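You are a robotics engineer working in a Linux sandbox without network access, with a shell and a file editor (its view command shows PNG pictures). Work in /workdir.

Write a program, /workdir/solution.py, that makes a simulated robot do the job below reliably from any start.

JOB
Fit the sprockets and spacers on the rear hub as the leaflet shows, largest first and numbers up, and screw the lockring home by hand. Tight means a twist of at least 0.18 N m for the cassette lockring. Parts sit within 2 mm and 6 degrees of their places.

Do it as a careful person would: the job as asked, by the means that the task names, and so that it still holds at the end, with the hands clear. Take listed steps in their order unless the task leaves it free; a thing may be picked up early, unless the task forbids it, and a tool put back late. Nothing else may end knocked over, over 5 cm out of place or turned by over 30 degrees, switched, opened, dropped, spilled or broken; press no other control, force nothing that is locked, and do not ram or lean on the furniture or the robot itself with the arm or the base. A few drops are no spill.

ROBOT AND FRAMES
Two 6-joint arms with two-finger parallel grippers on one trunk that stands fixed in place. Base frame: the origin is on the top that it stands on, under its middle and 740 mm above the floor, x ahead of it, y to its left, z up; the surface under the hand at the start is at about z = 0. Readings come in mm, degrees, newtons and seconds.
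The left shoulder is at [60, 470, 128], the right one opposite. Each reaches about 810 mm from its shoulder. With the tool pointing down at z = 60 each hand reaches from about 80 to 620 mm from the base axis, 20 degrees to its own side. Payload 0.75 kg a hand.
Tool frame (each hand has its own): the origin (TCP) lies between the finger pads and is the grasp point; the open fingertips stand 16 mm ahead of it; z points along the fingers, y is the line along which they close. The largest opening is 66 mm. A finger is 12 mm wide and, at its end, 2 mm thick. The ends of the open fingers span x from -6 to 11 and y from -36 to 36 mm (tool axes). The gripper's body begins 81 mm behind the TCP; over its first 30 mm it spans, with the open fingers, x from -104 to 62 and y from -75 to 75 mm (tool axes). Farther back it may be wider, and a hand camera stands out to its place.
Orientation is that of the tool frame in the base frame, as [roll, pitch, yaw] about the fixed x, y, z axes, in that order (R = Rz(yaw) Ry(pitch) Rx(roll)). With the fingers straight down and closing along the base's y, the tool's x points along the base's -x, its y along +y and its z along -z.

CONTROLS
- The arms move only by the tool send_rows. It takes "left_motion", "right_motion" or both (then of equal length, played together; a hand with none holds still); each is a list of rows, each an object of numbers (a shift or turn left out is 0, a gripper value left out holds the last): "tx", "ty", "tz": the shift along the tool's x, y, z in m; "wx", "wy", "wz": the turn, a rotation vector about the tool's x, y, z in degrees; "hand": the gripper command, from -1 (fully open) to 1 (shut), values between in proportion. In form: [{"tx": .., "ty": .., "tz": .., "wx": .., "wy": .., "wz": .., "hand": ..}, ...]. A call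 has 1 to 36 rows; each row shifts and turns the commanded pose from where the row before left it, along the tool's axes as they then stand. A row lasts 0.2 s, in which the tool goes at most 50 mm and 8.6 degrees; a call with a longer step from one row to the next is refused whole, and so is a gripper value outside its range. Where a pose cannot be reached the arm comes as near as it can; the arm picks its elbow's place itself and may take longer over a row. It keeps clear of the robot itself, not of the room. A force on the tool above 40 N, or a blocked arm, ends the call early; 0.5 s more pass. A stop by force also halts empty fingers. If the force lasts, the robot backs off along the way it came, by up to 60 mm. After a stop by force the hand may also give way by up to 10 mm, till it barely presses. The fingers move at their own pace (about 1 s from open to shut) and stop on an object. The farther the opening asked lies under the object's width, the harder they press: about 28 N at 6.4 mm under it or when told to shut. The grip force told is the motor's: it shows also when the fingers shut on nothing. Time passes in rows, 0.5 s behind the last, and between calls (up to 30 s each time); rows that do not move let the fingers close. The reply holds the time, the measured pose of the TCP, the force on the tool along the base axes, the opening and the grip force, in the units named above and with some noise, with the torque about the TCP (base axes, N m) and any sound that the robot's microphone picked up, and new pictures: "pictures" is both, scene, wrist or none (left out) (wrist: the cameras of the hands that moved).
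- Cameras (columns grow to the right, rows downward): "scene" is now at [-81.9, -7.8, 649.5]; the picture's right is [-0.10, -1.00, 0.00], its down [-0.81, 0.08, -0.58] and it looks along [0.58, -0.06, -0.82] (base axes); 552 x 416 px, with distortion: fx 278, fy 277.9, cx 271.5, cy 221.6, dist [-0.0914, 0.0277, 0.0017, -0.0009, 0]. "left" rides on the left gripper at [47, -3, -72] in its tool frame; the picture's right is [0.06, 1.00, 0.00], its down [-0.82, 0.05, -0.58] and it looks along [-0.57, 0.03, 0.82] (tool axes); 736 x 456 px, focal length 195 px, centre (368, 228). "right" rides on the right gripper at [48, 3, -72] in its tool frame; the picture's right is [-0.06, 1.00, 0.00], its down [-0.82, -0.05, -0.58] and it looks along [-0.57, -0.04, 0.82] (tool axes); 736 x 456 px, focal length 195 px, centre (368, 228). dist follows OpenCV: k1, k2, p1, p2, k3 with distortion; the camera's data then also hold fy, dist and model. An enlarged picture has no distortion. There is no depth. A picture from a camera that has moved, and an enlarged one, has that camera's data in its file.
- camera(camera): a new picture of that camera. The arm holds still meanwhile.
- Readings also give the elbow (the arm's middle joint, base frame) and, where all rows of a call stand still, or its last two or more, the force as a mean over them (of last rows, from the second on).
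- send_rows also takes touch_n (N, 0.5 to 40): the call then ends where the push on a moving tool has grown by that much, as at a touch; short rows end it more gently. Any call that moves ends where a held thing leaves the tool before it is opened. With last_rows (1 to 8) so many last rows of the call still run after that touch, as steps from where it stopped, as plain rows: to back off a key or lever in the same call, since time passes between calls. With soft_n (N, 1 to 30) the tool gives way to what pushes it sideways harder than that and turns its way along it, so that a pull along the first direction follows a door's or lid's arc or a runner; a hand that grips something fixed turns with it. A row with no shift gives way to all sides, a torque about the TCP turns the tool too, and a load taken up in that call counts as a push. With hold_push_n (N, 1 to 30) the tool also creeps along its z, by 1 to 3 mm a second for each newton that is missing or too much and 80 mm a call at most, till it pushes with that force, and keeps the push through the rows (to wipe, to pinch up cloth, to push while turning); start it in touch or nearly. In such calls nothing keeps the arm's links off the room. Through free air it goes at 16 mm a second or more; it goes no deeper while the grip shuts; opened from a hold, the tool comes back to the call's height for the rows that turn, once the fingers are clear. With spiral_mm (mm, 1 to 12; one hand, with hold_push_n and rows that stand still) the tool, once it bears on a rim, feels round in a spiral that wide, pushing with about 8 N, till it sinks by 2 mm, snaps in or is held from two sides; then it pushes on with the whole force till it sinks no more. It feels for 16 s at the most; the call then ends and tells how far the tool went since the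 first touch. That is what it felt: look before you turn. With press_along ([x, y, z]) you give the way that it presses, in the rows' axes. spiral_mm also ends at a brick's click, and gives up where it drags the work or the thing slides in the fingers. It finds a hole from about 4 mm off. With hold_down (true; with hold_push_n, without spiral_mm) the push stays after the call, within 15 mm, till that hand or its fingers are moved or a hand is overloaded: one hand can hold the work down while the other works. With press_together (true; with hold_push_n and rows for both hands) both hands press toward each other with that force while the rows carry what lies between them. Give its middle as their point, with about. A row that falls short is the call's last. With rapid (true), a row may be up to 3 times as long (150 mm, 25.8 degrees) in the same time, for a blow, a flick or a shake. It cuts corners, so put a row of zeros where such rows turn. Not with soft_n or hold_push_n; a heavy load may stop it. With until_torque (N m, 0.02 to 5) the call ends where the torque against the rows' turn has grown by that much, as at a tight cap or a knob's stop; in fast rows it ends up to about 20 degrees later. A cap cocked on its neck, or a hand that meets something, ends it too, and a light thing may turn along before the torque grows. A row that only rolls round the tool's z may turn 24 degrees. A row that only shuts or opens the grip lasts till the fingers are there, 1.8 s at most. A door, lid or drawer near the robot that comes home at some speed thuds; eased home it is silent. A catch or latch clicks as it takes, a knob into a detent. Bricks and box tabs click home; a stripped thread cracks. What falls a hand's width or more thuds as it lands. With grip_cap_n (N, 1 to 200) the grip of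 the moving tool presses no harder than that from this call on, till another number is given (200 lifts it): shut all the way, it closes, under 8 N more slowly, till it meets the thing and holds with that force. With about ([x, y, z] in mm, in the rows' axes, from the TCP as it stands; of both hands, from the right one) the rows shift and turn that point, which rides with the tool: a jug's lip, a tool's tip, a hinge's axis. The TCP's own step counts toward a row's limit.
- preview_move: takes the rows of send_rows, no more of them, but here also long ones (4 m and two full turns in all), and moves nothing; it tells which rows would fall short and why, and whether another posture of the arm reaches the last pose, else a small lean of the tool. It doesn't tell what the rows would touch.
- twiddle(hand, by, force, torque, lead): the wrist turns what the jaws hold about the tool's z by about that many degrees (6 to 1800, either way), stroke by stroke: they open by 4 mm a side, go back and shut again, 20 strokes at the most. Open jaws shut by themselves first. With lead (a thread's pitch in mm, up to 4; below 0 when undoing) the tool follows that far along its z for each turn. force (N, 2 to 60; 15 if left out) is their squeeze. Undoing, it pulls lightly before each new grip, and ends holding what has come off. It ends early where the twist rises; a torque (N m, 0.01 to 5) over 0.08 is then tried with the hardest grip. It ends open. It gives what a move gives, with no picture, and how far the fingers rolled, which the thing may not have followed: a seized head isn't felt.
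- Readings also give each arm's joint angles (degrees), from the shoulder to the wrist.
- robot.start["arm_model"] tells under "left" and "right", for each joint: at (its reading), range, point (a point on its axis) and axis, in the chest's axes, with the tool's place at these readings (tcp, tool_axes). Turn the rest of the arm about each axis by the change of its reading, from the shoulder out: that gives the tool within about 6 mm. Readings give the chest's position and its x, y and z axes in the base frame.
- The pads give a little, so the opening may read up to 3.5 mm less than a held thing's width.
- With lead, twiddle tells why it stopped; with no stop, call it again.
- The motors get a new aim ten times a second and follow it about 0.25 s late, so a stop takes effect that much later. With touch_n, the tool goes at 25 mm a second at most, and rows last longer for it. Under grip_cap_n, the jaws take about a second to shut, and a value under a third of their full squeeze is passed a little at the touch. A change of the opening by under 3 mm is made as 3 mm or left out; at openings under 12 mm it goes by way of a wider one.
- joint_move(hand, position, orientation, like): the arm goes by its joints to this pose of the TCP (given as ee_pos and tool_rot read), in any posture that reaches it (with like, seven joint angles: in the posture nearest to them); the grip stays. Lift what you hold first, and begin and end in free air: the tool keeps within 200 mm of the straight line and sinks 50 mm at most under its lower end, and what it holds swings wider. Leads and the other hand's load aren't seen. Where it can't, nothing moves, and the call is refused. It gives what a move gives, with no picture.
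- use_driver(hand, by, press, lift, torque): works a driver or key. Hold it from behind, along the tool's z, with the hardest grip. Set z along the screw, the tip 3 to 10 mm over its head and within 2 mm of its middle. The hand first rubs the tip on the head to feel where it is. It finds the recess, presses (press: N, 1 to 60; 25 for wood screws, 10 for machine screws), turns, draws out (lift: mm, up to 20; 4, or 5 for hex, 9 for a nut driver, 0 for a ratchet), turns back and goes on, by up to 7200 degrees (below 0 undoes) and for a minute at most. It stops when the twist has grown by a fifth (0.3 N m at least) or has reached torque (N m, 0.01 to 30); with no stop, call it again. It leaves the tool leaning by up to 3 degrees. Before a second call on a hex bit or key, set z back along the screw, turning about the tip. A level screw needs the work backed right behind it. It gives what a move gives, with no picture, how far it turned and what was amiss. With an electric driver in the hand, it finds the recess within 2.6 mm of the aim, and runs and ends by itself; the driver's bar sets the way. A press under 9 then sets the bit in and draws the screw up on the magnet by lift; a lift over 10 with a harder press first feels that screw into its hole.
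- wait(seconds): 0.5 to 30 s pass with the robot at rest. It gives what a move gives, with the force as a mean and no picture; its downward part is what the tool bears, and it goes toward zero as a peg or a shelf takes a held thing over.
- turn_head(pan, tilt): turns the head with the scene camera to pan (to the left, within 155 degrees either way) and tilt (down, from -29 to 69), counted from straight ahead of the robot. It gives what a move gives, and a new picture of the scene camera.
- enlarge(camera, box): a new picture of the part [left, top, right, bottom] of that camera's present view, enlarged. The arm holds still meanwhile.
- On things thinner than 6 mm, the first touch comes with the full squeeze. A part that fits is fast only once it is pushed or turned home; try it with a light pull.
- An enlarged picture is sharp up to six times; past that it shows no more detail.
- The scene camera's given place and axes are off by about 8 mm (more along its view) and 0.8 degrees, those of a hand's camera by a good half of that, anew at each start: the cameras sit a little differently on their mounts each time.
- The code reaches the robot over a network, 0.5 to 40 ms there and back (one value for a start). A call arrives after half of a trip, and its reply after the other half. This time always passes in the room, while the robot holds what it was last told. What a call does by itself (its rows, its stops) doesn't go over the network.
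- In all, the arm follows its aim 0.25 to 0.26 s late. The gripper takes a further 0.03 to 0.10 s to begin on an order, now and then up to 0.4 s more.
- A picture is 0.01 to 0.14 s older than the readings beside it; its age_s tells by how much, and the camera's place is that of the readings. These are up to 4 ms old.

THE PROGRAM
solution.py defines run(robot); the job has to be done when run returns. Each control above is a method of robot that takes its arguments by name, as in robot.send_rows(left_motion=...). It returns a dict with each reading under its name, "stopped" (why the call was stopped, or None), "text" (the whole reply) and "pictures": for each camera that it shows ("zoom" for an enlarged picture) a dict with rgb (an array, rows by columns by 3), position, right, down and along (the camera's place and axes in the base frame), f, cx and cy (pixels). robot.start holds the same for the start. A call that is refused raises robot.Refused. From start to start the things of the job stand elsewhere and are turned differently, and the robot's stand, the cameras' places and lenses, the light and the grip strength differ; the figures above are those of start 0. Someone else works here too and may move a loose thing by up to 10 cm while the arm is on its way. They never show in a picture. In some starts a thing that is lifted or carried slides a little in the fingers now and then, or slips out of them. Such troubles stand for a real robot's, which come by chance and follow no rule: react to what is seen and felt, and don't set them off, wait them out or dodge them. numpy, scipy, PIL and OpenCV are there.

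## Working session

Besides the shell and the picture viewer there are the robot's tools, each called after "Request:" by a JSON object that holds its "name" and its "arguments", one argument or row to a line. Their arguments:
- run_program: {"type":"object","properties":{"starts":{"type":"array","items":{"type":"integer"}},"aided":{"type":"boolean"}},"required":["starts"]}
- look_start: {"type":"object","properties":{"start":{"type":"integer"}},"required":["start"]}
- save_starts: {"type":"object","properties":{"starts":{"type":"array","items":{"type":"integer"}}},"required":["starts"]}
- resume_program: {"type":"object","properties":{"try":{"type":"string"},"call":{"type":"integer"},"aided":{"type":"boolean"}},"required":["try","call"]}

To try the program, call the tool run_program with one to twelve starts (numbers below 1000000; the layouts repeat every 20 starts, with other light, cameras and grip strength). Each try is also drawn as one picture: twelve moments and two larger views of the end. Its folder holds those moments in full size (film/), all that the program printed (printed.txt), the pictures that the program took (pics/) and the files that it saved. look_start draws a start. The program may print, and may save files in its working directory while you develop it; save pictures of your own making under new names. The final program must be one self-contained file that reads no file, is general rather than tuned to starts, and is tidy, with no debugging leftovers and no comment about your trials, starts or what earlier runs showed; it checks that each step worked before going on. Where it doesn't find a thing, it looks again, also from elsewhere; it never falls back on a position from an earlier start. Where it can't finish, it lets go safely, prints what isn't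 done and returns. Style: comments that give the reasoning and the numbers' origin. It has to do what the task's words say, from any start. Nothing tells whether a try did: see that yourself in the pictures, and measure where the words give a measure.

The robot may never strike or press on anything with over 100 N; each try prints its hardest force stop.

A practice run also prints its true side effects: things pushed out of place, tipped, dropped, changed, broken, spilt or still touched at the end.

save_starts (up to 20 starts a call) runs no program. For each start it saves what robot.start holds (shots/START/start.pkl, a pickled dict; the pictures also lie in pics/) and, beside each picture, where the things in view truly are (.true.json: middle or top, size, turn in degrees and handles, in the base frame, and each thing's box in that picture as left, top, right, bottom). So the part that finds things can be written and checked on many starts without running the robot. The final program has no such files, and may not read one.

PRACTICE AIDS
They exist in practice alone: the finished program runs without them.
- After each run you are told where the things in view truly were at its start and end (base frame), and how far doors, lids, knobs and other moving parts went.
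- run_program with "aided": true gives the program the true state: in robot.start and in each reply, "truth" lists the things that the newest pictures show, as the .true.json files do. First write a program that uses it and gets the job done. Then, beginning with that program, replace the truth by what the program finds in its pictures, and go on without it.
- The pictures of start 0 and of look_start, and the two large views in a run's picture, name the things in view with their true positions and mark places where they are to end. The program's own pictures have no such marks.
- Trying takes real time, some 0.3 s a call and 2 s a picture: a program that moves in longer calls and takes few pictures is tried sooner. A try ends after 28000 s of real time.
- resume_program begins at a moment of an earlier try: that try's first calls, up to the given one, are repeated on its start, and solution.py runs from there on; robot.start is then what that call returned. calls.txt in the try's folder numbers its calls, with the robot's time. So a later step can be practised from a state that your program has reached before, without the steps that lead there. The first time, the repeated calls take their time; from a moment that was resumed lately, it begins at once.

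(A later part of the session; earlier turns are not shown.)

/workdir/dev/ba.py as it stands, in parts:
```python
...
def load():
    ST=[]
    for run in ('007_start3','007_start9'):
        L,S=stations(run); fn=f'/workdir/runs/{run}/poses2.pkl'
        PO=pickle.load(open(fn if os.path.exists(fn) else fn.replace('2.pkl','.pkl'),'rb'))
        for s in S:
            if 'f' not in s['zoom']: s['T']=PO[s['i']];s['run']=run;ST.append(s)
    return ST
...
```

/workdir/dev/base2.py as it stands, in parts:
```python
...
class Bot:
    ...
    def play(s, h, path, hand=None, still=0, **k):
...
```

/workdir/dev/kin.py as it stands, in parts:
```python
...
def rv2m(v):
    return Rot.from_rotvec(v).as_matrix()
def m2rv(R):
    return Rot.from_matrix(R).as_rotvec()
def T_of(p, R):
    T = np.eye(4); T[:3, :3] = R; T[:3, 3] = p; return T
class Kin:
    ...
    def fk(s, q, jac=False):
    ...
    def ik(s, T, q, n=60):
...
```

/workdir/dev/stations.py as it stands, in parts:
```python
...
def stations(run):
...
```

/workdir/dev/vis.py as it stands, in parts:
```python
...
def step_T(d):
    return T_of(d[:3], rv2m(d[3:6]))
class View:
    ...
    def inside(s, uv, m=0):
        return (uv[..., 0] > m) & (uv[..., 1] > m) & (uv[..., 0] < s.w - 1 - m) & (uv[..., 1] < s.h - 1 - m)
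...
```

View /tmp/a.png

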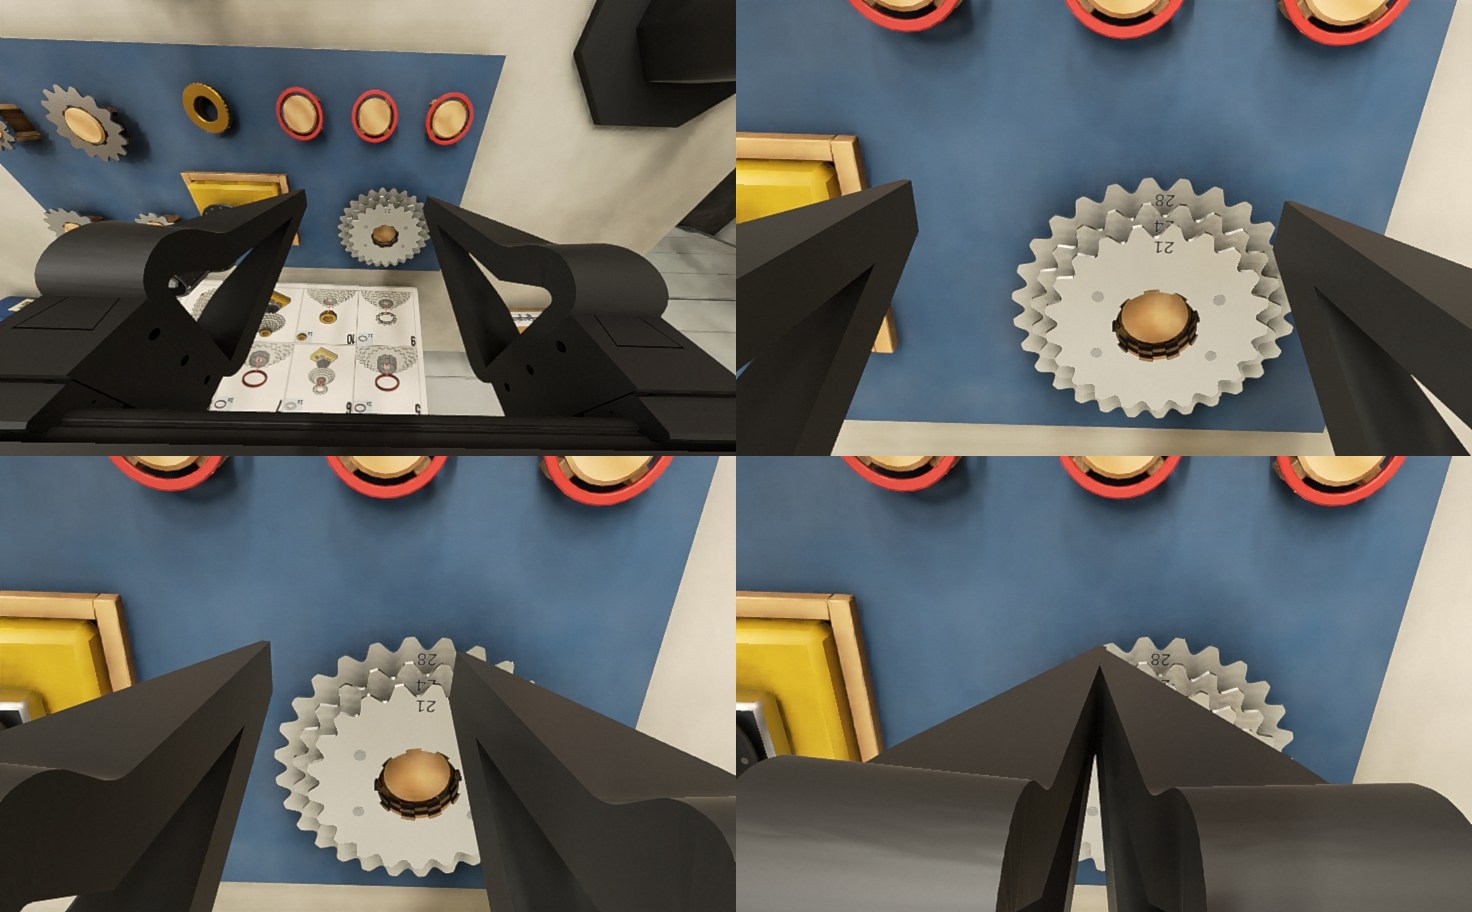

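View /tmp/b.png

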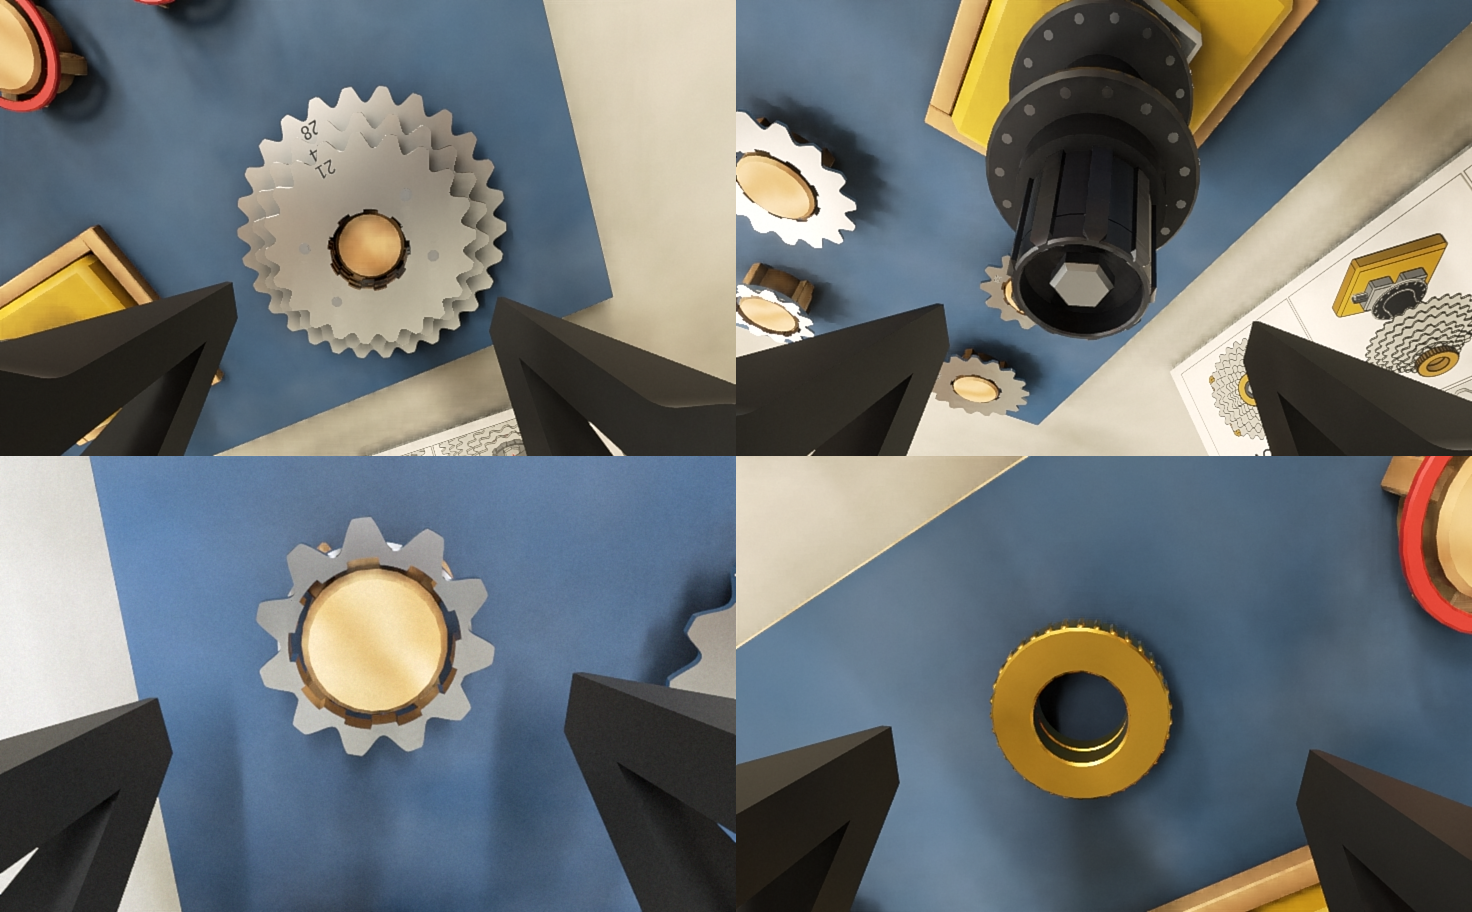

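```bash
cd /workdir/dev; cat > fitarm.py <<'E'
from ba import *
from scipy.optimize import least_squares
def grav(K,q):
    F,J=K.fk(q,True); ax=J[3:].T
    # joint points
    T=np.eye(4);pt=[]
    for a,p,d in zip(K.ax,K.pt,q-K.q0):
        pt.append(T[:3,:3]@p+T[:3,3]);R=rv2m(a*d);T=T@T_of(p-R@p,R)
    pt=np.array(pt); wr=F[:3,3]-200*F[:3,2]
    ms=[(0.79,pt[1]+.7*(pt[2]-pt[1]),1),(0.74,pt[2]+.6*(wr-pt[2]),2),(0.115,wr+45*F[:3,2],4),(0.75,wr+110*F[:3,2]-5*F[:3,0],5)]
    tau=np.zeros(6)
    for m,c,last in ms:
        for j in range(last+1): tau[j]+=np.cross(c-pt[j],[0,0,-9.81e-3*m])@ax[j]
    return tau
for run in ('007_start3','007_start9'):
    L,S=stations(run); PO=pickle.load(open(f'/workdir/runs/{run}/poses2.pkl','rb'))
    for h in ('left','right'):
        K=Kin(L[0][2],h); SS=[s for s in S if s['h']==h and s['i'] in PO]
        # direction history
        qs=[];qprev=None;dirs={};play=np.zeros(6)
        for i,(nm,k,r) in enumerate(L):
            Tt=T_of(r[h+'_ee_pos'],Rot.from_euler('xyz',r[h+'_tool_rot'],degrees=True).as_matrix())
            q=K.ik(Tt,np.radians(np.array(r[h+'_joint angles'])[[0,1,3,4,5,6]]))[0]
            if qprev is not None: play=np.clip(play+(q-qprev)/np.radians(.3),-1,1)
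            qprev=q;dirs[i]=(q,Tt,play.copy())
        for s in SS: s['q'],s['Tt'],s['d']=dirs[s['i']]; s['T']=PO[s['i']]; s['g']=grav(K,s['q']); s['e']=np.degrees(s['r']['qc'][h]-s['q'])
        for use in ('','g','gd','gs','gds','gdsl'):
            def pred(x,s):
                dq=x[:6]+('g' in use)*x[16:22]*s['g']+('d' in use)*x[22:28]*s['d']+('s' in use)*x[28:34]*(s['q']-SS[9]['q'])+('l' in use)*x[34:40]*np.tanh(s['g']/.05)
                return inv(K.fk(s['q']+dq)@inv(s['Tt'])@s['wide'].T@step_T(x[6:12]))@s['TB']@T_of(x[12:15],rv2m([0,0,x[15]]))
            def err(x,s):
                D=s['T']@inv(pred(x,s)); c=np.array([0,0,100.]); return np.r_[xf(D,c)-c,m2rv(D[:3,:3])]
            sg=np.r_[[.05]*6,[6]*3,[.01]*3,[1,1,1,.005],[.01]*6,[.005]*6,[.02]*6,[.005]*6]
            def res(x): return np.concatenate([x/sg]+[err(x,s)/np.r_[[.3]*3,[.002]*3] for s in SS])
            x=least_squares(res,np.zeros(40),loss='soft_l1',x_scale=sg).x
            E=np.array([err(x,s) for s in SS])
            print(run,h,use,'rms',np.sqrt((E[:,:3]**2).mean(0)),np.degrees(np.sqrt((E[:,3:]**2).mean(0))))
            if use in('gd','gdsl'): print('   off',np.degrees(x[:6]),'M',x[6:9],np.degrees(x[9:12]),'B',x[12:15],np.degrees(x[15]).round(2),'\n   g',np.degrees(x[16:22]),'d',np.degrees(x[22:28]),'s',x[28:34]*100,'l',np.degrees(x[34:]))
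E
python3 fitarm.py
```

```text
007_start3 left  rms [0.96 0.36 0.46] [0.15 0.13 0.12]
007_start3 left g rms [1.   0.37 0.42] [0.15 0.09 0.1 ]
007_start3 left gd rms [1.   0.37 0.42] [0.15 0.09 0.1 ]
   off [-1.35 -0.75  0.15  2.72  1.72 -2.93] M [  1.68   1.79 -12.33] [ 0.03 -0.38 -0.11] B [-0.11 -1.09  2.83] 0.51 
   g [-0.    0.03 -0.08 -0.06 -0.45  0.  ] d [ 0.01  0.   -0.   -0.01  0.   -0.  ] s [0. 0. 0. 0. 0. 0.] l [0. 0. 0. 0. 0. 0.]
007_start3 left gs rms [0.92 0.34 0.39] [0.15 0.09 0.09]
007_start3 left gds rms [0.92 0.34 0.38] [0.15 0.09 0.09]
007_start3 left gdsl rms [0.91 0.34 0.39] [0.15 0.09 0.09]
   off [-1.33  2.05 -1.44  2.71  1.76 -2.94] M [  1.74   1.02 -11.44] [-0.02 -0.4  -0.11] B [-0.07 -1.41  0.75] 0.48 
   g [ 0.   -0.3   0.3  -0.3  -0.11  0.  ] d [ 0.01 -0.   -0.01 -0.01 -0.    0.  ] s [ 0.09  3.51  0.33 -0.46  0.55 -0.06] l [-0.    0.02 -0.01  0.01 -0.07  0.  ]
007_start3 right  rms [3.51 0.38 4.6 ] [0.97 0.31 0.75]
007_start3 right g rms [3.51 0.38 4.59] [0.97 0.31 0.75]
007_start3 right gd rms [3.49 0.38 4.59] [0.97 0.31 0.74]
   off [ 0.37 -0.27  0.37 -1.36  0.   -4.26] M [-0.07  4.54  1.39] [ 0.22  0.06 -0.06] B [-0.38 -1.23  0.69] -0.05 
   g [-0.    0.01 -0.04  0.08  0.16 -0.  ] d [0.02 0.01 0.01 0.01 0.01 0.02] s [0. 0. 0. 0. 0. 0.] l [0. 0. 0. 0. 0. 0.]
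007_start3 right gs rms [3.51 0.39 4.58] [0.97 0.31 0.75]
007_start3 right gds rms [3.48 0.38 4.58] [0.97 0.32 0.74]
007_start3 right gdsl rms [3.48 0.39 4.58] [0.97 0.32 0.74]
   off [ 0.4  -0.   -0.19 -1.36  0.11 -4.25] M [-0.12  4.53  1.56] [ 0.23  0.06 -0.06] B [-0.28 -0.78  0.66] -0.03 
   g [ 0.   -0.03  0.09  0.13  0.06 -0.  ] d [0.03 0.   0.   0.01 0.02 0.02] s [-0.15  0.56  0.17 -0.05 -0.13  0.01] l [-0.   -0.   -0.   -0.02 -0.04 -0.  ]
007_start9 left  rms [0.81 0.18 0.55] [0.15 0.08 0.04]
007_start9 left g rms [0.82 0.19 0.53] [0.15 0.07 0.04]
007_start9 left gd rms [0.83 0.19 0.53] [0.15 0.07 0.04]
   off [-0.   -0.08 -0.16 -1.09  1.84 -3.03] M [ 2.8  -1.74 -2.66] [ 0.47 -0.39 -0.13] B [-1.18  1.22  1.23] 0.42 
   g [-0.    0.02 -0.04  0.04 -0.03 -0.  ] d [-0.   -0.01 -0.   -0.01  0.   -0.01] s [0. 0. 0. 0. 0. 0.] l [0. 0. 0. 0. 0. 0.]
007_start9 left gs rms [0.81 0.19 0.5 ] [0.14 0.07 0.04]
007_start9 left gds rms [0.82 0.18 0.5 ] [0.15 0.07 0.04]
007_start9 left gdsl rms [0.82 0.18 0.5 ] [0.15 0.07 0.04]
   off [-0.    1.15 -1.02 -1.07  1.86 -3.04] M [ 2.82 -1.95 -2.38] [ 0.46 -0.38 -0.13] B [-0.97  0.84  0.3 ] 0.42 
   g [-0.   -0.11  0.15 -0.06  0.06  0.  ] d [-0.   -0.01 -0.01 -0.01  0.01 -0.01] s [-0.1   1.36  0.22 -0.34  0.25  0.08] l [-0.    0.01 -0.01 -0.02 -0.02  0.  ]
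007_start9 right  rms [0.15 0.1  0.13] [0.05 0.04 0.05]
007_start9 right g rms [0.15 0.11 0.13] [0.05 0.04 0.05]
007_start9 right gd rms [0.15 0.1  0.12] [0.05 0.04 0.04]
   off [-0.29 -0.26  0.33  1.66 -1.33  4.16] M [-2.12 -7.48  0.71] [-0.31 -0.37 -0.09] B [0.98 1.99 0.23] 0.28 
   g [ 0.   -0.   -0.    0.08  0.06 -0.  ] d [0.01 0.01 0.   0.01 0.   0.01] s [0. 0. 0. 0. 0. 0.] l [0. 0. 0. 0. 0. 0.]
007_start9 right gs rms [0.12 0.1  0.14] [0.05 0.05 0.04]
007_start9 right gds rms [0.12 0.09 0.14] [0.05 0.05 0.03]
007_start9 right gdsl rms [0.12 0.09 0.14] [0.05 0.05 0.03]
   off [-0.34 -0.3   0.54  1.68 -1.27  4.14] M [-2.05 -7.64  0.82] [-0.33 -0.37 -0.09] B [0.75 1.05 0.3 ] 0.25 
   g [-0.   -0.03 -0.01  0.01  0.01 -0.  ] d [0.   0.01 0.01 0.01 0.   0.01] s [ 0.32  0.33 -0.15 -0.16 -0.18  0.04] l [ 0.   -0.    0.01 -0.02  0.   -0.  ]
```

```bash
cd /workdir/dev; sed -i "s/for use in ('','g','gd','gs','gds','gdsl'):/for use in ('','g','gs'):/; s/loss='soft_l1'/loss='cauchy'/; s/if use in('gd','gdsl'):/if use in('','g','gs'):/" fitarm.py; cat >> fitarm.py <<'E'
            if use=='g': print('   per station',np.linalg.norm(E[:,:3],axis=1).round(1),'\n   ',np.degrees(np.linalg.norm(E[:,3:],axis=1)).round(2))
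E
sed -i "s/,'d',np.degrees(x\[22:28\])//; s/,'l',np.degrees(x\[34:\])//; s/print(run,h,use,'rms',np.sqrt((E\[:,:3\]\*\*2).mean(0)),np.degrees(np.sqrt((E\[:,3:\]\*\*2).mean(0))))/print(run,h,use,'p75',np.percentile(abs(E[:,:3]),75,0),np.degrees(np.percentile(abs(E[:,3:]),75,0)))/" fitarm.py; python3 fitarm.py
```

```text
007_start3 left  p75 [0.28 0.29 0.26] [0.13 0.12 0.06]
   off [-1.3  -0.4  -0.21  2.81  1.44 -3.05] M [  1.77   0.82 -11.12] [-0.02 -0.33 -0.11] B [-0.08 -2.39  0.27] 0.43 
   g [0. 0. 0. 0. 0. 0.] s [0. 0. 0. 0. 0. 0.]
007_start3 left g p75 [0.27 0.23 0.23] [0.09 0.06 0.05]
   off [-1.4  -0.92  0.58  2.73  1.77 -2.92] M [  1.57   1.81 -12.39] [ 0.01 -0.35 -0.11] B [-0.03 -0.49  3.33] 0.62 
   g [ 0.    0.03 -0.17  0.11 -0.45 -0.  ] s [0. 0. 0. 0. 0. 0.]
   per station [0.5 0.7 1.  0.1 1.3 1.5 5.6 1.9 0.7 0.2 0.5 0.5 0.7 0.1 0.3 0.4 2.  0.2 0.2 0.1 0.2 0.2 0.3 0.2 0.2 0.2 0.2 0.3 0.1 0.2 0.3 0.2] 
    [0.21 0.14 0.14 0.12 0.1  0.12 0.79 0.08 0.09 0.07 0.17 0.18 0.18 0.13 0.14 0.12 0.57 0.09 0.06 0.05 0.06 0.03 0.08 0.04 0.05 0.05 0.04 0.04 0.04 0.09 0.04 0.03]
007_start3 left gs p75 [0.23 0.22 0.24] [0.1  0.06 0.05]
   off [-1.4   0.64 -0.14  2.76  1.72 -2.96] M [  1.62   1.22 -11.75] [-0.07 -0.35 -0.11] B [-0.01 -0.64  1.41] 0.58 
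   g [-0.   -0.14  0.03  0.   -0.23 -0.  ] s [ 0.07  1.83  0.12 -0.4   0.34 -0.09]
007_start3 right  p75 [0.14 0.16 0.19] [0.09 0.04 0.05]
   off [ 0.38 -0.11  0.15 -1.36  0.   -4.27] M [-0.13  4.64  1.13] [ 0.24  0.05 -0.03] B [-0.3  -0.95  0.78] -0.07 
   g [0. 0. 0. 0. 0. 0.] s [0. 0. 0. 0. 0. 0.]
007_start3 right g p75 [0.14 0.16 0.2 ] [0.09 0.04 0.05]
   off [ 0.39 -0.07  0.28 -1.37  0.   -4.26] M [-0.11  4.44  1.26] [ 0.23  0.06 -0.02] B [-0.29 -0.8   0.5 ] -0.07 
   g [ 0.   -0.   -0.05  0.05  0.14  0.  ] s [0. 0. 0. 0. 0. 0.]
   per station [ 0.1 22.6  0.3  0.1  0.1  0.1  0.1  0.3  0.3  0.2  0.2  0.2  0.3  0.3  0.5] 
    [0.08 4.93 0.06 0.09 0.03 0.14 0.05 0.02 0.05 0.37 0.1  0.09 0.02 0.11 0.08]
007_start3 right gs p75 [0.15 0.16 0.12] [0.09 0.04 0.05]
   off [ 0.4   0.21 -0.2  -1.38  0.05 -4.26] M [-0.12  4.34  1.46] [ 0.24  0.06 -0.02] B [-0.24 -0.56  0.34] -0.06 
   g [ 0.   -0.05  0.07  0.06  0.02  0.  ] s [-0.05  0.64  0.16  0.   -0.03  0.  ]
007_start9 left  p75 [0.13 0.15 0.29] [0.13 0.06 0.04]
   off [-0.05  0.11 -0.36 -1.06  1.79 -3.05] M [ 2.79 -1.91 -2.49] [ 0.46 -0.37 -0.12] B [-0.64  1.03  0.62] 0.47 
   g [0. 0. 0. 0. 0. 0.] s [0. 0. 0. 0. 0. 0.]
007_start9 left g p75 [0.15 0.14 0.26] [0.08 0.06 0.04]
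   off [-0.1  -0.14 -0.22 -1.08  1.88 -3.03] M [ 2.81 -1.52 -2.85] [ 0.5  -0.38 -0.13] B [-0.51  1.82  1.76] 0.53 
   g [-0.    0.02 -0.01 -0.   -0.17 -0.  ] s [0. 0. 0. 0. 0. 0.]
   per station [0.4 0.3 0.3 0.2 0.2 0.3 5.4 0.3 0.3 0.2 0.2 0.4 0.2 0.1 0.4 0.1 0.3 0.1 0.5 0.5 0.3 0.2 0.3 0.2 0.2 0.2 0.1 0.1 0.1 0.2 0.1 0.3] 
    [0.16 0.09 0.27 0.08 0.06 0.15 0.8  0.14 0.08 0.1  0.11 0.15 0.04 0.04 0.14 0.06 0.04 0.05 0.11 0.08 0.07 0.09 0.02 0.04 0.08 0.09 0.07 0.06 0.05 0.03 0.03 0.07]
007_start9 left gs p75 [0.12 0.15 0.26] [0.09 0.05 0.03]
   off [-0.09  0.98 -0.71 -1.07  1.8  -3.04] M [ 2.85 -1.91 -2.4 ] [ 0.46 -0.37 -0.13] B [-0.54  1.67  0.48] 0.52 
   g [ 0.   -0.11  0.13 -0.14 -0.14 -0.  ] s [-0.02  1.15  0.01 -0.44  0.04  0.07]
007_start9 right  p75 [0.16 0.12 0.17] [0.06 0.05 0.04]
   off [-0.22 -0.23  0.3   1.65 -1.34  4.18] M [-2.15 -7.36  0.54] [-0.3  -0.35 -0.1 ] B [0.43 2.37 0.3 ] 0.36 
   g [0. 0. 0. 0. 0. 0.] s [0. 0. 0. 0. 0. 0.]
007_start9 right g p75 [0.16 0.12 0.15] [0.06 0.05 0.04]
   off [-0.22 -0.27  0.36  1.65 -1.33  4.18] M [-2.14 -7.45  0.65] [-0.31 -0.35 -0.1 ] B [0.43 2.33 0.25] 0.36 
   g [ 0.    0.   -0.01  0.07  0.06 -0.  ] s [0. 0. 0. 0. 0. 0.]
   per station [0.  0.3 0.2 0.1 0.1 0.2 0.3 0.1 0.1 0.2 0.2 0.2 0.3 0.1 0.4] 
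    [0.06 0.11 0.11 0.05 0.03 0.1  0.05 0.05 0.05 0.06 0.08 0.12 0.09 0.05 0.08]
007_start9 right gs p75 [0.09 0.12 0.13] [0.04 0.06 0.03]
   off [-0.32 -0.28  0.52  1.66 -1.29  4.16] M [-2.06 -7.64  0.81] [-0.33 -0.35 -0.1 ] B [0.57 1.17 0.27] 0.27 
   g [-0.   -0.03 -0.    0.08  0.02 -0.  ] s [ 0.3   0.43 -0.11  0.01 -0.15  0.05]
```

```bash
cd /workdir/dev; cat > /tmp/v.py <<'E'
import sys; sys.path.insert(0,'/workdir/dev')
from stations import *
ims=[]
for run,ids in (('007_start3',(201,373)),('007_start9',None)):
    L,S=stations(run)
    F=[s for s in S if 'f' in s['zoom']]
    for s in (F[1],F[7]):
        v=s['zoom']['f']; print(run,s['h'],s['r'][s['h']+'_opening'],v.f,v.c)
        ims.append((255*(v.rgb/255.)**.5).astype(np.uint8))
    print([ (t['name'],t['centre'],t['size'],t.get('yaw'),t.get('tilt')) for t in L[0][2]['truth'] if 'leaf' in t['name'] or 'hub' in t['name']])
    print(L[0][2]['truth'][0])
cv2.imwrite('/tmp/a.png',np.vstack([np.hstack(ims[j:j+2]) for j in range(0,len(ims),2)])[...,::-1])
# lag statistics
for run in ('007_start3','007_start9'):
    L,S=stations(run)
    for h in ('left','right'):
        K=Kin(L[0][2],h); qp=None; D=[]
        for nm,k,r in L[1:]:
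            if nm!='send_rows' or h+'_motion' not in k: continue
            Tt=T_of(r[h+'_ee_pos'],Rot.from_euler('xyz',r[h+'_tool_rot'],degrees=True).as_matrix())
            q=K.ik(Tt,np.radians(np.array(r[h+'_joint angles'])[[0,1,3,4,5,6]]))[0]
            if qp is not None: D.append((np.degrees(q-qp),np.degrees(r['qc'][h]-q)))
            qp=q
        D=np.array(D)
        print(run,h,'  '.join('%.2f/%.2f(%.2f)'%(np.median(D[D[:,0,j]>.15,1,j]),np.median(D[D[:,0,j]<-.15,1,j]),np.std(D[D[:,0,j]>.15,1,j])) for j in range(6)))
        print('    big',[ (np.sign(d[0][1]),d[1][1].round(2),np.sign(d[0][2]),d[1][2].round(2)) for d in D if abs(d[0]).max()>5][:0])
print(np.degrees(K.lim))
E
python3 /tmp/v.py
```

```text
007_start3 left 49.9 597.3 [367.5 299.4]
007_start3 right 49.9 597.3 [367.5 299.4]
[('rear hub', [270.0, 20.0, 92.0], [100.0, 80.0, 123.0], -90.0, 0), ('cassette leaflet', [532.0, 59.0, 133.0], [420.0, 193.0, 265.0], -91.0, 0)]
{'name': 'sprocket cluster', 'centre': [285.0, 195.0, 54.0], 'size': [115.0, 115.0, 12.0], 'yaw': -90.0, 'tilt': 0, 'foot_top_z': [48.0, 60.0]}
007_start9 left 50.2 597.3 [367.5 299.4]
007_start9 right 50.2 597.3 [367.5 299.4]
[('rear hub', [320.0, 20.0, 92.0], [100.0, 80.0, 123.0], -90.0, 0), ('cassette leaflet', [554.0, -27.0, 133.0], [420.0, 193.0, 265.0], -85.0, 0)]
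{'name': 'sprocket cluster', 'centre': [335.0, 195.0, 54.0], 'size': [115.0, 115.0, 12.0], 'yaw': -90.0, 'tilt': 0, 'foot_top_z': [48.0, 60.0]}
007_start3 left 0.10/-0.13(0.13)  0.44/-0.75(0.15)  0.06/-0.65(0.31)  0.30/0.04(0.23)  0.21/0.00(0.22)  -0.14/-0.25(0.21)
    big []
007_start3 right 0.03/-0.20(0.12)  0.54/-0.68(0.10)  -0.14/-0.63(0.21)  0.55/0.38(0.23)  0.21/-0.04(0.12)  -0.10/-0.23(0.22)
    big []
007_start9 left 0.02/-0.17(0.13)  0.34/-0.88(0.24)  0.16/-0.32(0.21)  0.31/0.17(0.20)  0.02/-0.19(0.22)  -0.12/-0.15(0.24)
    big []
007_start9 right 0.15/-0.01(0.13)  0.47/-0.79(0.09)  0.06/-0.44(0.14)  0.32/0.16(0.17)  0.14/-0.16(0.21)  0.10/-0.13(0.18)
    big []
[[-175.  175.]
 [-104.   70.]
 [   2.  178.]
 [-175.  175.]
 [-105.  126.]
 [-175.  175.]]
```

View /tmp/a.png

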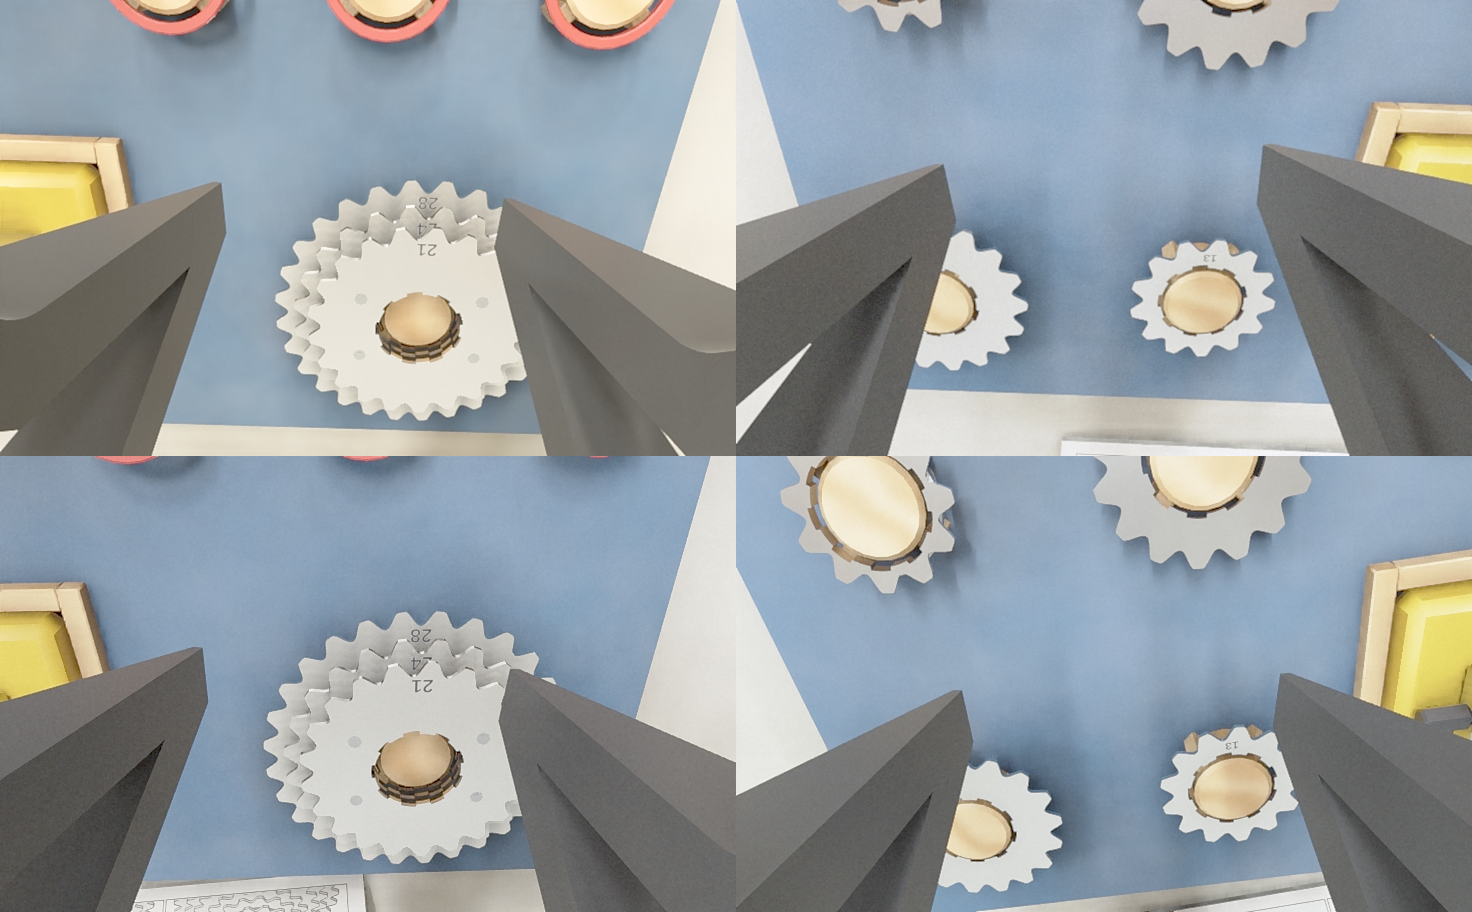

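```bash
cd /workdir/dev; cat > finger.py <<'E'
from stations import *
from scipy.optimize import least_squares
M0={('007_start3','left'):[1.62,1.22,-11.75,-.07,-.35,-.11],('007_start3','right'):[-0.12,4.34,1.46,.24,.06,-.02],('007_start9','left'):[2.85,-1.91,-2.4,.46,-.37,-.13],('007_start9','right'):[-2.06,-7.64,.81,-.33,-.35,-.1]}
D=[]
for run in ('007_start3','007_start9'):
    L,S=stations(run)
    for s in S:
        if 'f' in s['zoom'] and s['r'][s['h']+'_opening']>10:
            h=s['h'];Tt=T_of(s['r'][h+'_ee_pos'],Rot.from_euler('xyz',s['r'][h+'_tool_rot'],degrees=True).as_matrix())
            D.append(dict(k=list(M0).index((run,h)),v=s['zoom']['f'],w=s['wide'],o=s['r'][h+'_opening'],C=inv(Tt)@s['wide'].T))
M=np.array(list(M0.values()));M[:,3:]=np.radians(M[:,3:])
def cam(d,m): return inv(d['C']@step_T(m[d['k']]))
# manual picks, start 3 left
pick={66.1:dict(A=[(176,181),(549,201)],B=[(182,230),(537,247)],C=[(0,252),(736,281)],D=[(104,456),(597,456)]),33.1:dict(A=[(268,185),(456,195)],B=[(272,236),(450,243)])}
for n in 'AB':
    def res(p): return np.concatenate([d['v'].px(xf(cam(d,M),np.array([[p[0],-(d['o']/2+p[1]),p[2]],[p[0],d['o']/2+p[1],p[2]]]))).ravel()-np.ravel(pick[d['o']][n]) for d in D if d['k']==0 and d['o'] in pick])
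    r=least_squares(res,[0,0,16]);print(n,r.x,r.fun)
def pts(p,o):
    A,B,C,E=p[:3],p[3:6],np.r_[p[6:8],-15],np.r_[p[8:10],-15]; P=[];Tn=[]
    for a,b,t in ((A,C,np.linspace(.1,1,14)),(A,B,np.linspace(.2,.8,6)),(B,E,np.linspace(.08,1,14))):
        for s in (-1,1):
            P+=[((a+(b-a)*u)+[0,o/2,0])*[1,s,1] for u in t];Tn+=[(b-a)*[1,s,1]]*len(t)
    return np.array(P),np.array(Tn)
p=np.array([5,.3,16,-5,0,16,9,14,-8,1.5]) 
d=D[0]
def r0(x):
    q=p.copy();q[6:10]=x;out=[]
    for n,a,b in(('C',q[:3],np.r_[q[6:8],-15]),('D',q[3:6],np.r_[q[8:10],-15])):
        for s,u in zip((-1,1),pick[66.1][n]):
            e=d['v'].px(xf(cam(d,M),(np.array([a,b])+[0,33.05,0])*[1,s,1]));t=e[1]-e[0];w=np.array(u)-e[0];out.append((t[0]*w[1]-t[1]*w[0])/np.linalg.norm(t))
    return np.r_[out,(x-p[6:10])*.1]
p[6:10]=least_squares(r0,p[6:10]).x;print(p)
m=M.copy()
for span in (14,8,4,2,2):
    obs=[]
    for d in D:
        P,Tn=pts(p,d['o']);T=cam(d,m);v=d['v'];uv=v.px(xf(T,P));t=v.px(xf(T,P+.001*Tn))-uv;n=np.c_[t[:,1],-t[:,0]];n/=np.linalg.norm(n,axis=1)[:,None]
        s=np.arange(-span-1,span+1.01,.5);c=v.at(uv[:,None]+s[None,:,None]*n[:,None],.8);g=np.linalg.norm(c[:,2:]-c[:,:-2],axis=2)
        g=g*(np.minimum(c[:,2:].sum(2),c[:,:-2].sum(2))<330)
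        k=np.argmax(np.sqrt(g[:,1:-1])*np.exp(-.5*(s[2:-2]/span)**2),1)+1;i=np.arange(len(P));a,b,cc=g[i,k-1],g[i,k],g[i,k+1]
        o=s[k+1]+.5*np.clip(.5*(a-cc)/np.minimum(a-2*b+cc,-1e-6),-1,1);obs.append((uv+o[:,None]*n,n,v.inside(uv,span+2)&(b>8)))
    def res(x):
        q=x[:10];mm=x[10:].reshape(4,6)
        return np.concatenate([(np.sum((d['v'].px(xf(cam(d,mm),pts(q,d['o'])[0]))-u)*n,1))[ok]/(span*.15) for d,(u,n,ok) in zip(D,obs)]+[((mm-M)/[.3,.4,.6,.001,.001,.001]).ravel(),(q-p)*.02])
    r=least_squares(res,np.r_[p,m.ravel()],loss='cauchy',x_scale='jac');p=r.x[:10];m=r.x[10:].reshape(4,6)
    print(span,p,np.median(abs(r.fun))*span*.15)
print(m[:,:3]-M[:,:3],np.degrees(m[:,3:]-M[:,3:]))
for d,(u,n,ok) in zip(D,obs):
    e=np.sum((d['v'].px(xf(cam(d,m),pts(p,d['o'])[0]))-u)*n,1);print(d['k'],d['o'],np.array([np.median(x) for x in np.split(e,np.cumsum([14,14,6,6,14]))]))
E
python3 finger.py
```

```text
A [ 4.57  1.84 22.46] [10.15 -0.7   4.63 -0.22  5.78  0.8  11.63  1.77]
B [-5.16  1.5  21.08] [ 9.95 -0.35  5.03  1.33  4.17 -1.23  9.21  1.71]
[  5.     0.3   16.    -5.     0.    16.    16.9   -0.97 -35.67  12.7 ]
14 [ 7.95 -0.64 14.8  -2.75  0.05 14.34 18.08 -3.34 -0.03 -3.07] 1.2114739353231656
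8 [ 7.87 -0.18 15.84 -2.37  0.11 16.93 17.92 -2.88 -7.41  0.37] 0.7848569779728809
4 [  7.58  -0.05  15.73  -2.38  -0.11  15.82  17.39  -2.89 -11.82   2.2 ] 0.5420234508150558
2 [  7.58  -0.06  15.77  -2.38  -0.11  15.8   17.4   -2.88 -13.13   2.84] 0.43801989053932694
2 [  7.55  -0.02  15.85  -2.34  -0.14  15.7   17.38  -2.9  -13.51   3.03] 0.44987748400708555
[[ 1.46  0.2   0.76]
 [-0.99  1.23 -0.01]
 [ 1.1  -0.3  -0.26]
 [-0.11  2.22 -0.03]] [[-0.    0.01  0.34]
 [ 0.    0.55 -0.09]
 [-0.52 -0.04 -0.38]
 [ 0.55  0.01 -0.32]]
0 66.1 [-0.05  2.23  0.03  0.05  0.01  1.12]
0 49.9 [ 1.08 -0.62  0.67 -0.07  1.05  0.01]
0 33.1 [-0.44 -0.94 -0.58  0.23 -0.67 -0.08]
0 15.9 [ 1.15  0.02 -0.09 -0.48  0.15 -0.52]
1 66.1 [ 1.47 -0.33 -0.08 -0.06 -0.19 -0.2 ]
1 49.9 [-0.16 -1.54 -1.34 -1.21  0.07 -2.13]
1 33.1 [-0.22 -0.66  1.27  1.43  1.51  1.44]
1 15.9 [ 0.2  -1.54  1.21  0.79  0.9   0.93]
2 66.1 [-0.02  1.54 -0.3  -0.87 -0.16 -0.4 ]
2 50.2 [ 1.18 -0.63  0.12  0.28  0.33  0.49]
2 33.1 [-0.27  0.2   0.07  0.72  0.15  0.22]
2 16.0 [-0.05 -0.03 -0.44 -0.13 -0.18 -0.7 ]
3 66.1 [ 0.11 -1.84  0.8   0.12  0.25 -0.25]
3 50.2 [ 0.42 -0.85  0.48  0.12 -1.06  0.78]
3 33.1 [ 0.01 -0.46  0.06 -0.02 -0.97  0.45]
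3 17.1 [-1.34  0.02 -0.23 -0.24 -0.97 -0.06]
```

```bash
cd /workdir/dev; python3 - <<'E'
import re
s=open('finger.py').read()
s=s.replace("M=np.array(list(M0.values()))","""for k in range(4):
    Cs=[d['C'] for d in D if d['k']==k]; print(np.array([np.r_[C[:3,3],np.degrees(m2rv(C[:3,:3]))] for C in Cs]).std(0),np.array([np.r_[C[:3,3],np.degrees(m2rv(C[:3,:3]))] for C in Cs]).mean(0))
    C=T_of(np.mean([C[:3,3] for C in Cs],0),Rot.from_matrix([C[:3,:3] for C in Cs]).mean().as_matrix())
    for d in D:
        if d['k']==k:d['C']=C
M=np.array(list(M0.values()))""")
s=s.replace("[.3,.4,.6,.001,.001,.001]","[2,2,2,.003,.003,.003]").replace("(14,8,4,2,2)","(14,14,8,8,4,2,2)")
open('finger.py','w').write(s)
E
python3 finger.py
```

```text
[0.07 0.09 0.07 0.03 0.02 0.01] [ 47.06  -4.23 -71.54 -28.11 -26.43  83.62]
[0.17 0.14 0.18 0.02 0.04 0.03] [ 47.58   2.75 -71.7  -26.87 -28.5   90.17]
[0.07 0.08 0.12 0.02 0.04 0.03] [ 46.87  -3.95 -71.61 -28.14 -26.37  83.61]
[0.11 0.07 0.15 0.   0.04 0.02] [ 47.61   2.64 -71.92 -26.92 -28.44  90.16]
A [ 4.46  1.91 22.75] [10.06 -0.43  4.44  0.19  5.95  0.5  11.91  1.39]
B [-5.28  1.56 21.35] [ 9.85 -0.07  4.85  1.75  4.36 -1.53  9.49  1.32]
[  5.     0.3   16.    -5.     0.    16.    17.13  -1.51 -34.32  12.08]
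14 [ 8.22 -0.44 15.99 -2.56  0.03 14.79 17.6  -2.03 -2.69 -1.76] 0.903826673689824
14 [ 8.83 -0.35 14.98 -2.07  0.17 17.33 17.59 -2.12 -9.28  1.39] 0.8049715678515645
8 [  8.5   -0.09  16.13  -1.66  -0.12  16.17  17.94  -2.56 -12.37   2.78] 0.47761567337614064
8 [  8.47  -0.07  16.36  -1.67  -0.11  16.44  18.27  -2.82 -13.03   3.06] 0.4475809236458493
4 [  8.36  -0.03  15.99  -1.66  -0.13  15.89  18.07  -2.83 -12.87   3.02] 0.3612177690792228
2 [  8.26  -0.03  15.67  -1.72  -0.12  15.58  17.94  -2.85 -12.75   2.96] 0.29847275327049216
2 [  8.36  -0.01  16.44  -1.65  -0.11  16.31  18.27  -2.94 -12.94   3.05] 0.3146975384482495
[[ 1.7  -0.64  0.69]
 [-1.6   0.29  0.27]
 [ 1.11 -0.71 -0.29]
 [ 0.15  0.75  0.06]] [[ 0.05 -0.08  0.24]
 [-0.04  0.93 -0.21]
 [-0.26 -0.02 -0.37]
 [ 0.36 -0.17 -0.11]]
0 66.1 [-0.07  2.03 -0.26  0.09  0.01  0.27]
0 49.9 [ 1.68 -0.65  0.43 -0.41  0.36 -0.53]
0 33.1 [-0.27 -0.74 -0.21  0.35 -0.41  0.06]
0 15.9 [ 1.53 -0.02  0.07 -0.31  0.19 -0.72]
1 66.1 [-0.31 -0.22 -0.88  0.08 -1.51 -0.51]
1 49.9 [ 1.54  0.72  0.13 -0.13 -0.06 -0.41]
1 33.1 [-1.07 -0.96 -0.27  0.92  0.16  0.55]
1 15.9 [ 0.06 -0.38  0.45  0.14  0.83  0.15]
2 66.1 [ 0.04  1.87  0.53 -0.3   0.57  0.22]
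2 50.2 [ 1.07 -0.81 -0.22  0.18 -0.08  0.35]
2 33.1 [ 0.66 -0.11 -0.12 -0.26 -0.13  0.09]
2 16.0 [ 0.3   0.12 -0.14 -0.14 -0.13 -0.44]
3 66.1 [-0.07 -1.18  0.47 -0.27  0.38 -0.02]
3 50.2 [ 0.89 -0.89 -0.08  0.08 -0.25  0.3 ]
3 33.1 [ 0.96  0.14 -0.08  0.05 -0.23 -0.05]
3 17.1 [-1.92  0.08 -0.46  0.16 -0.39  0.  ]
```

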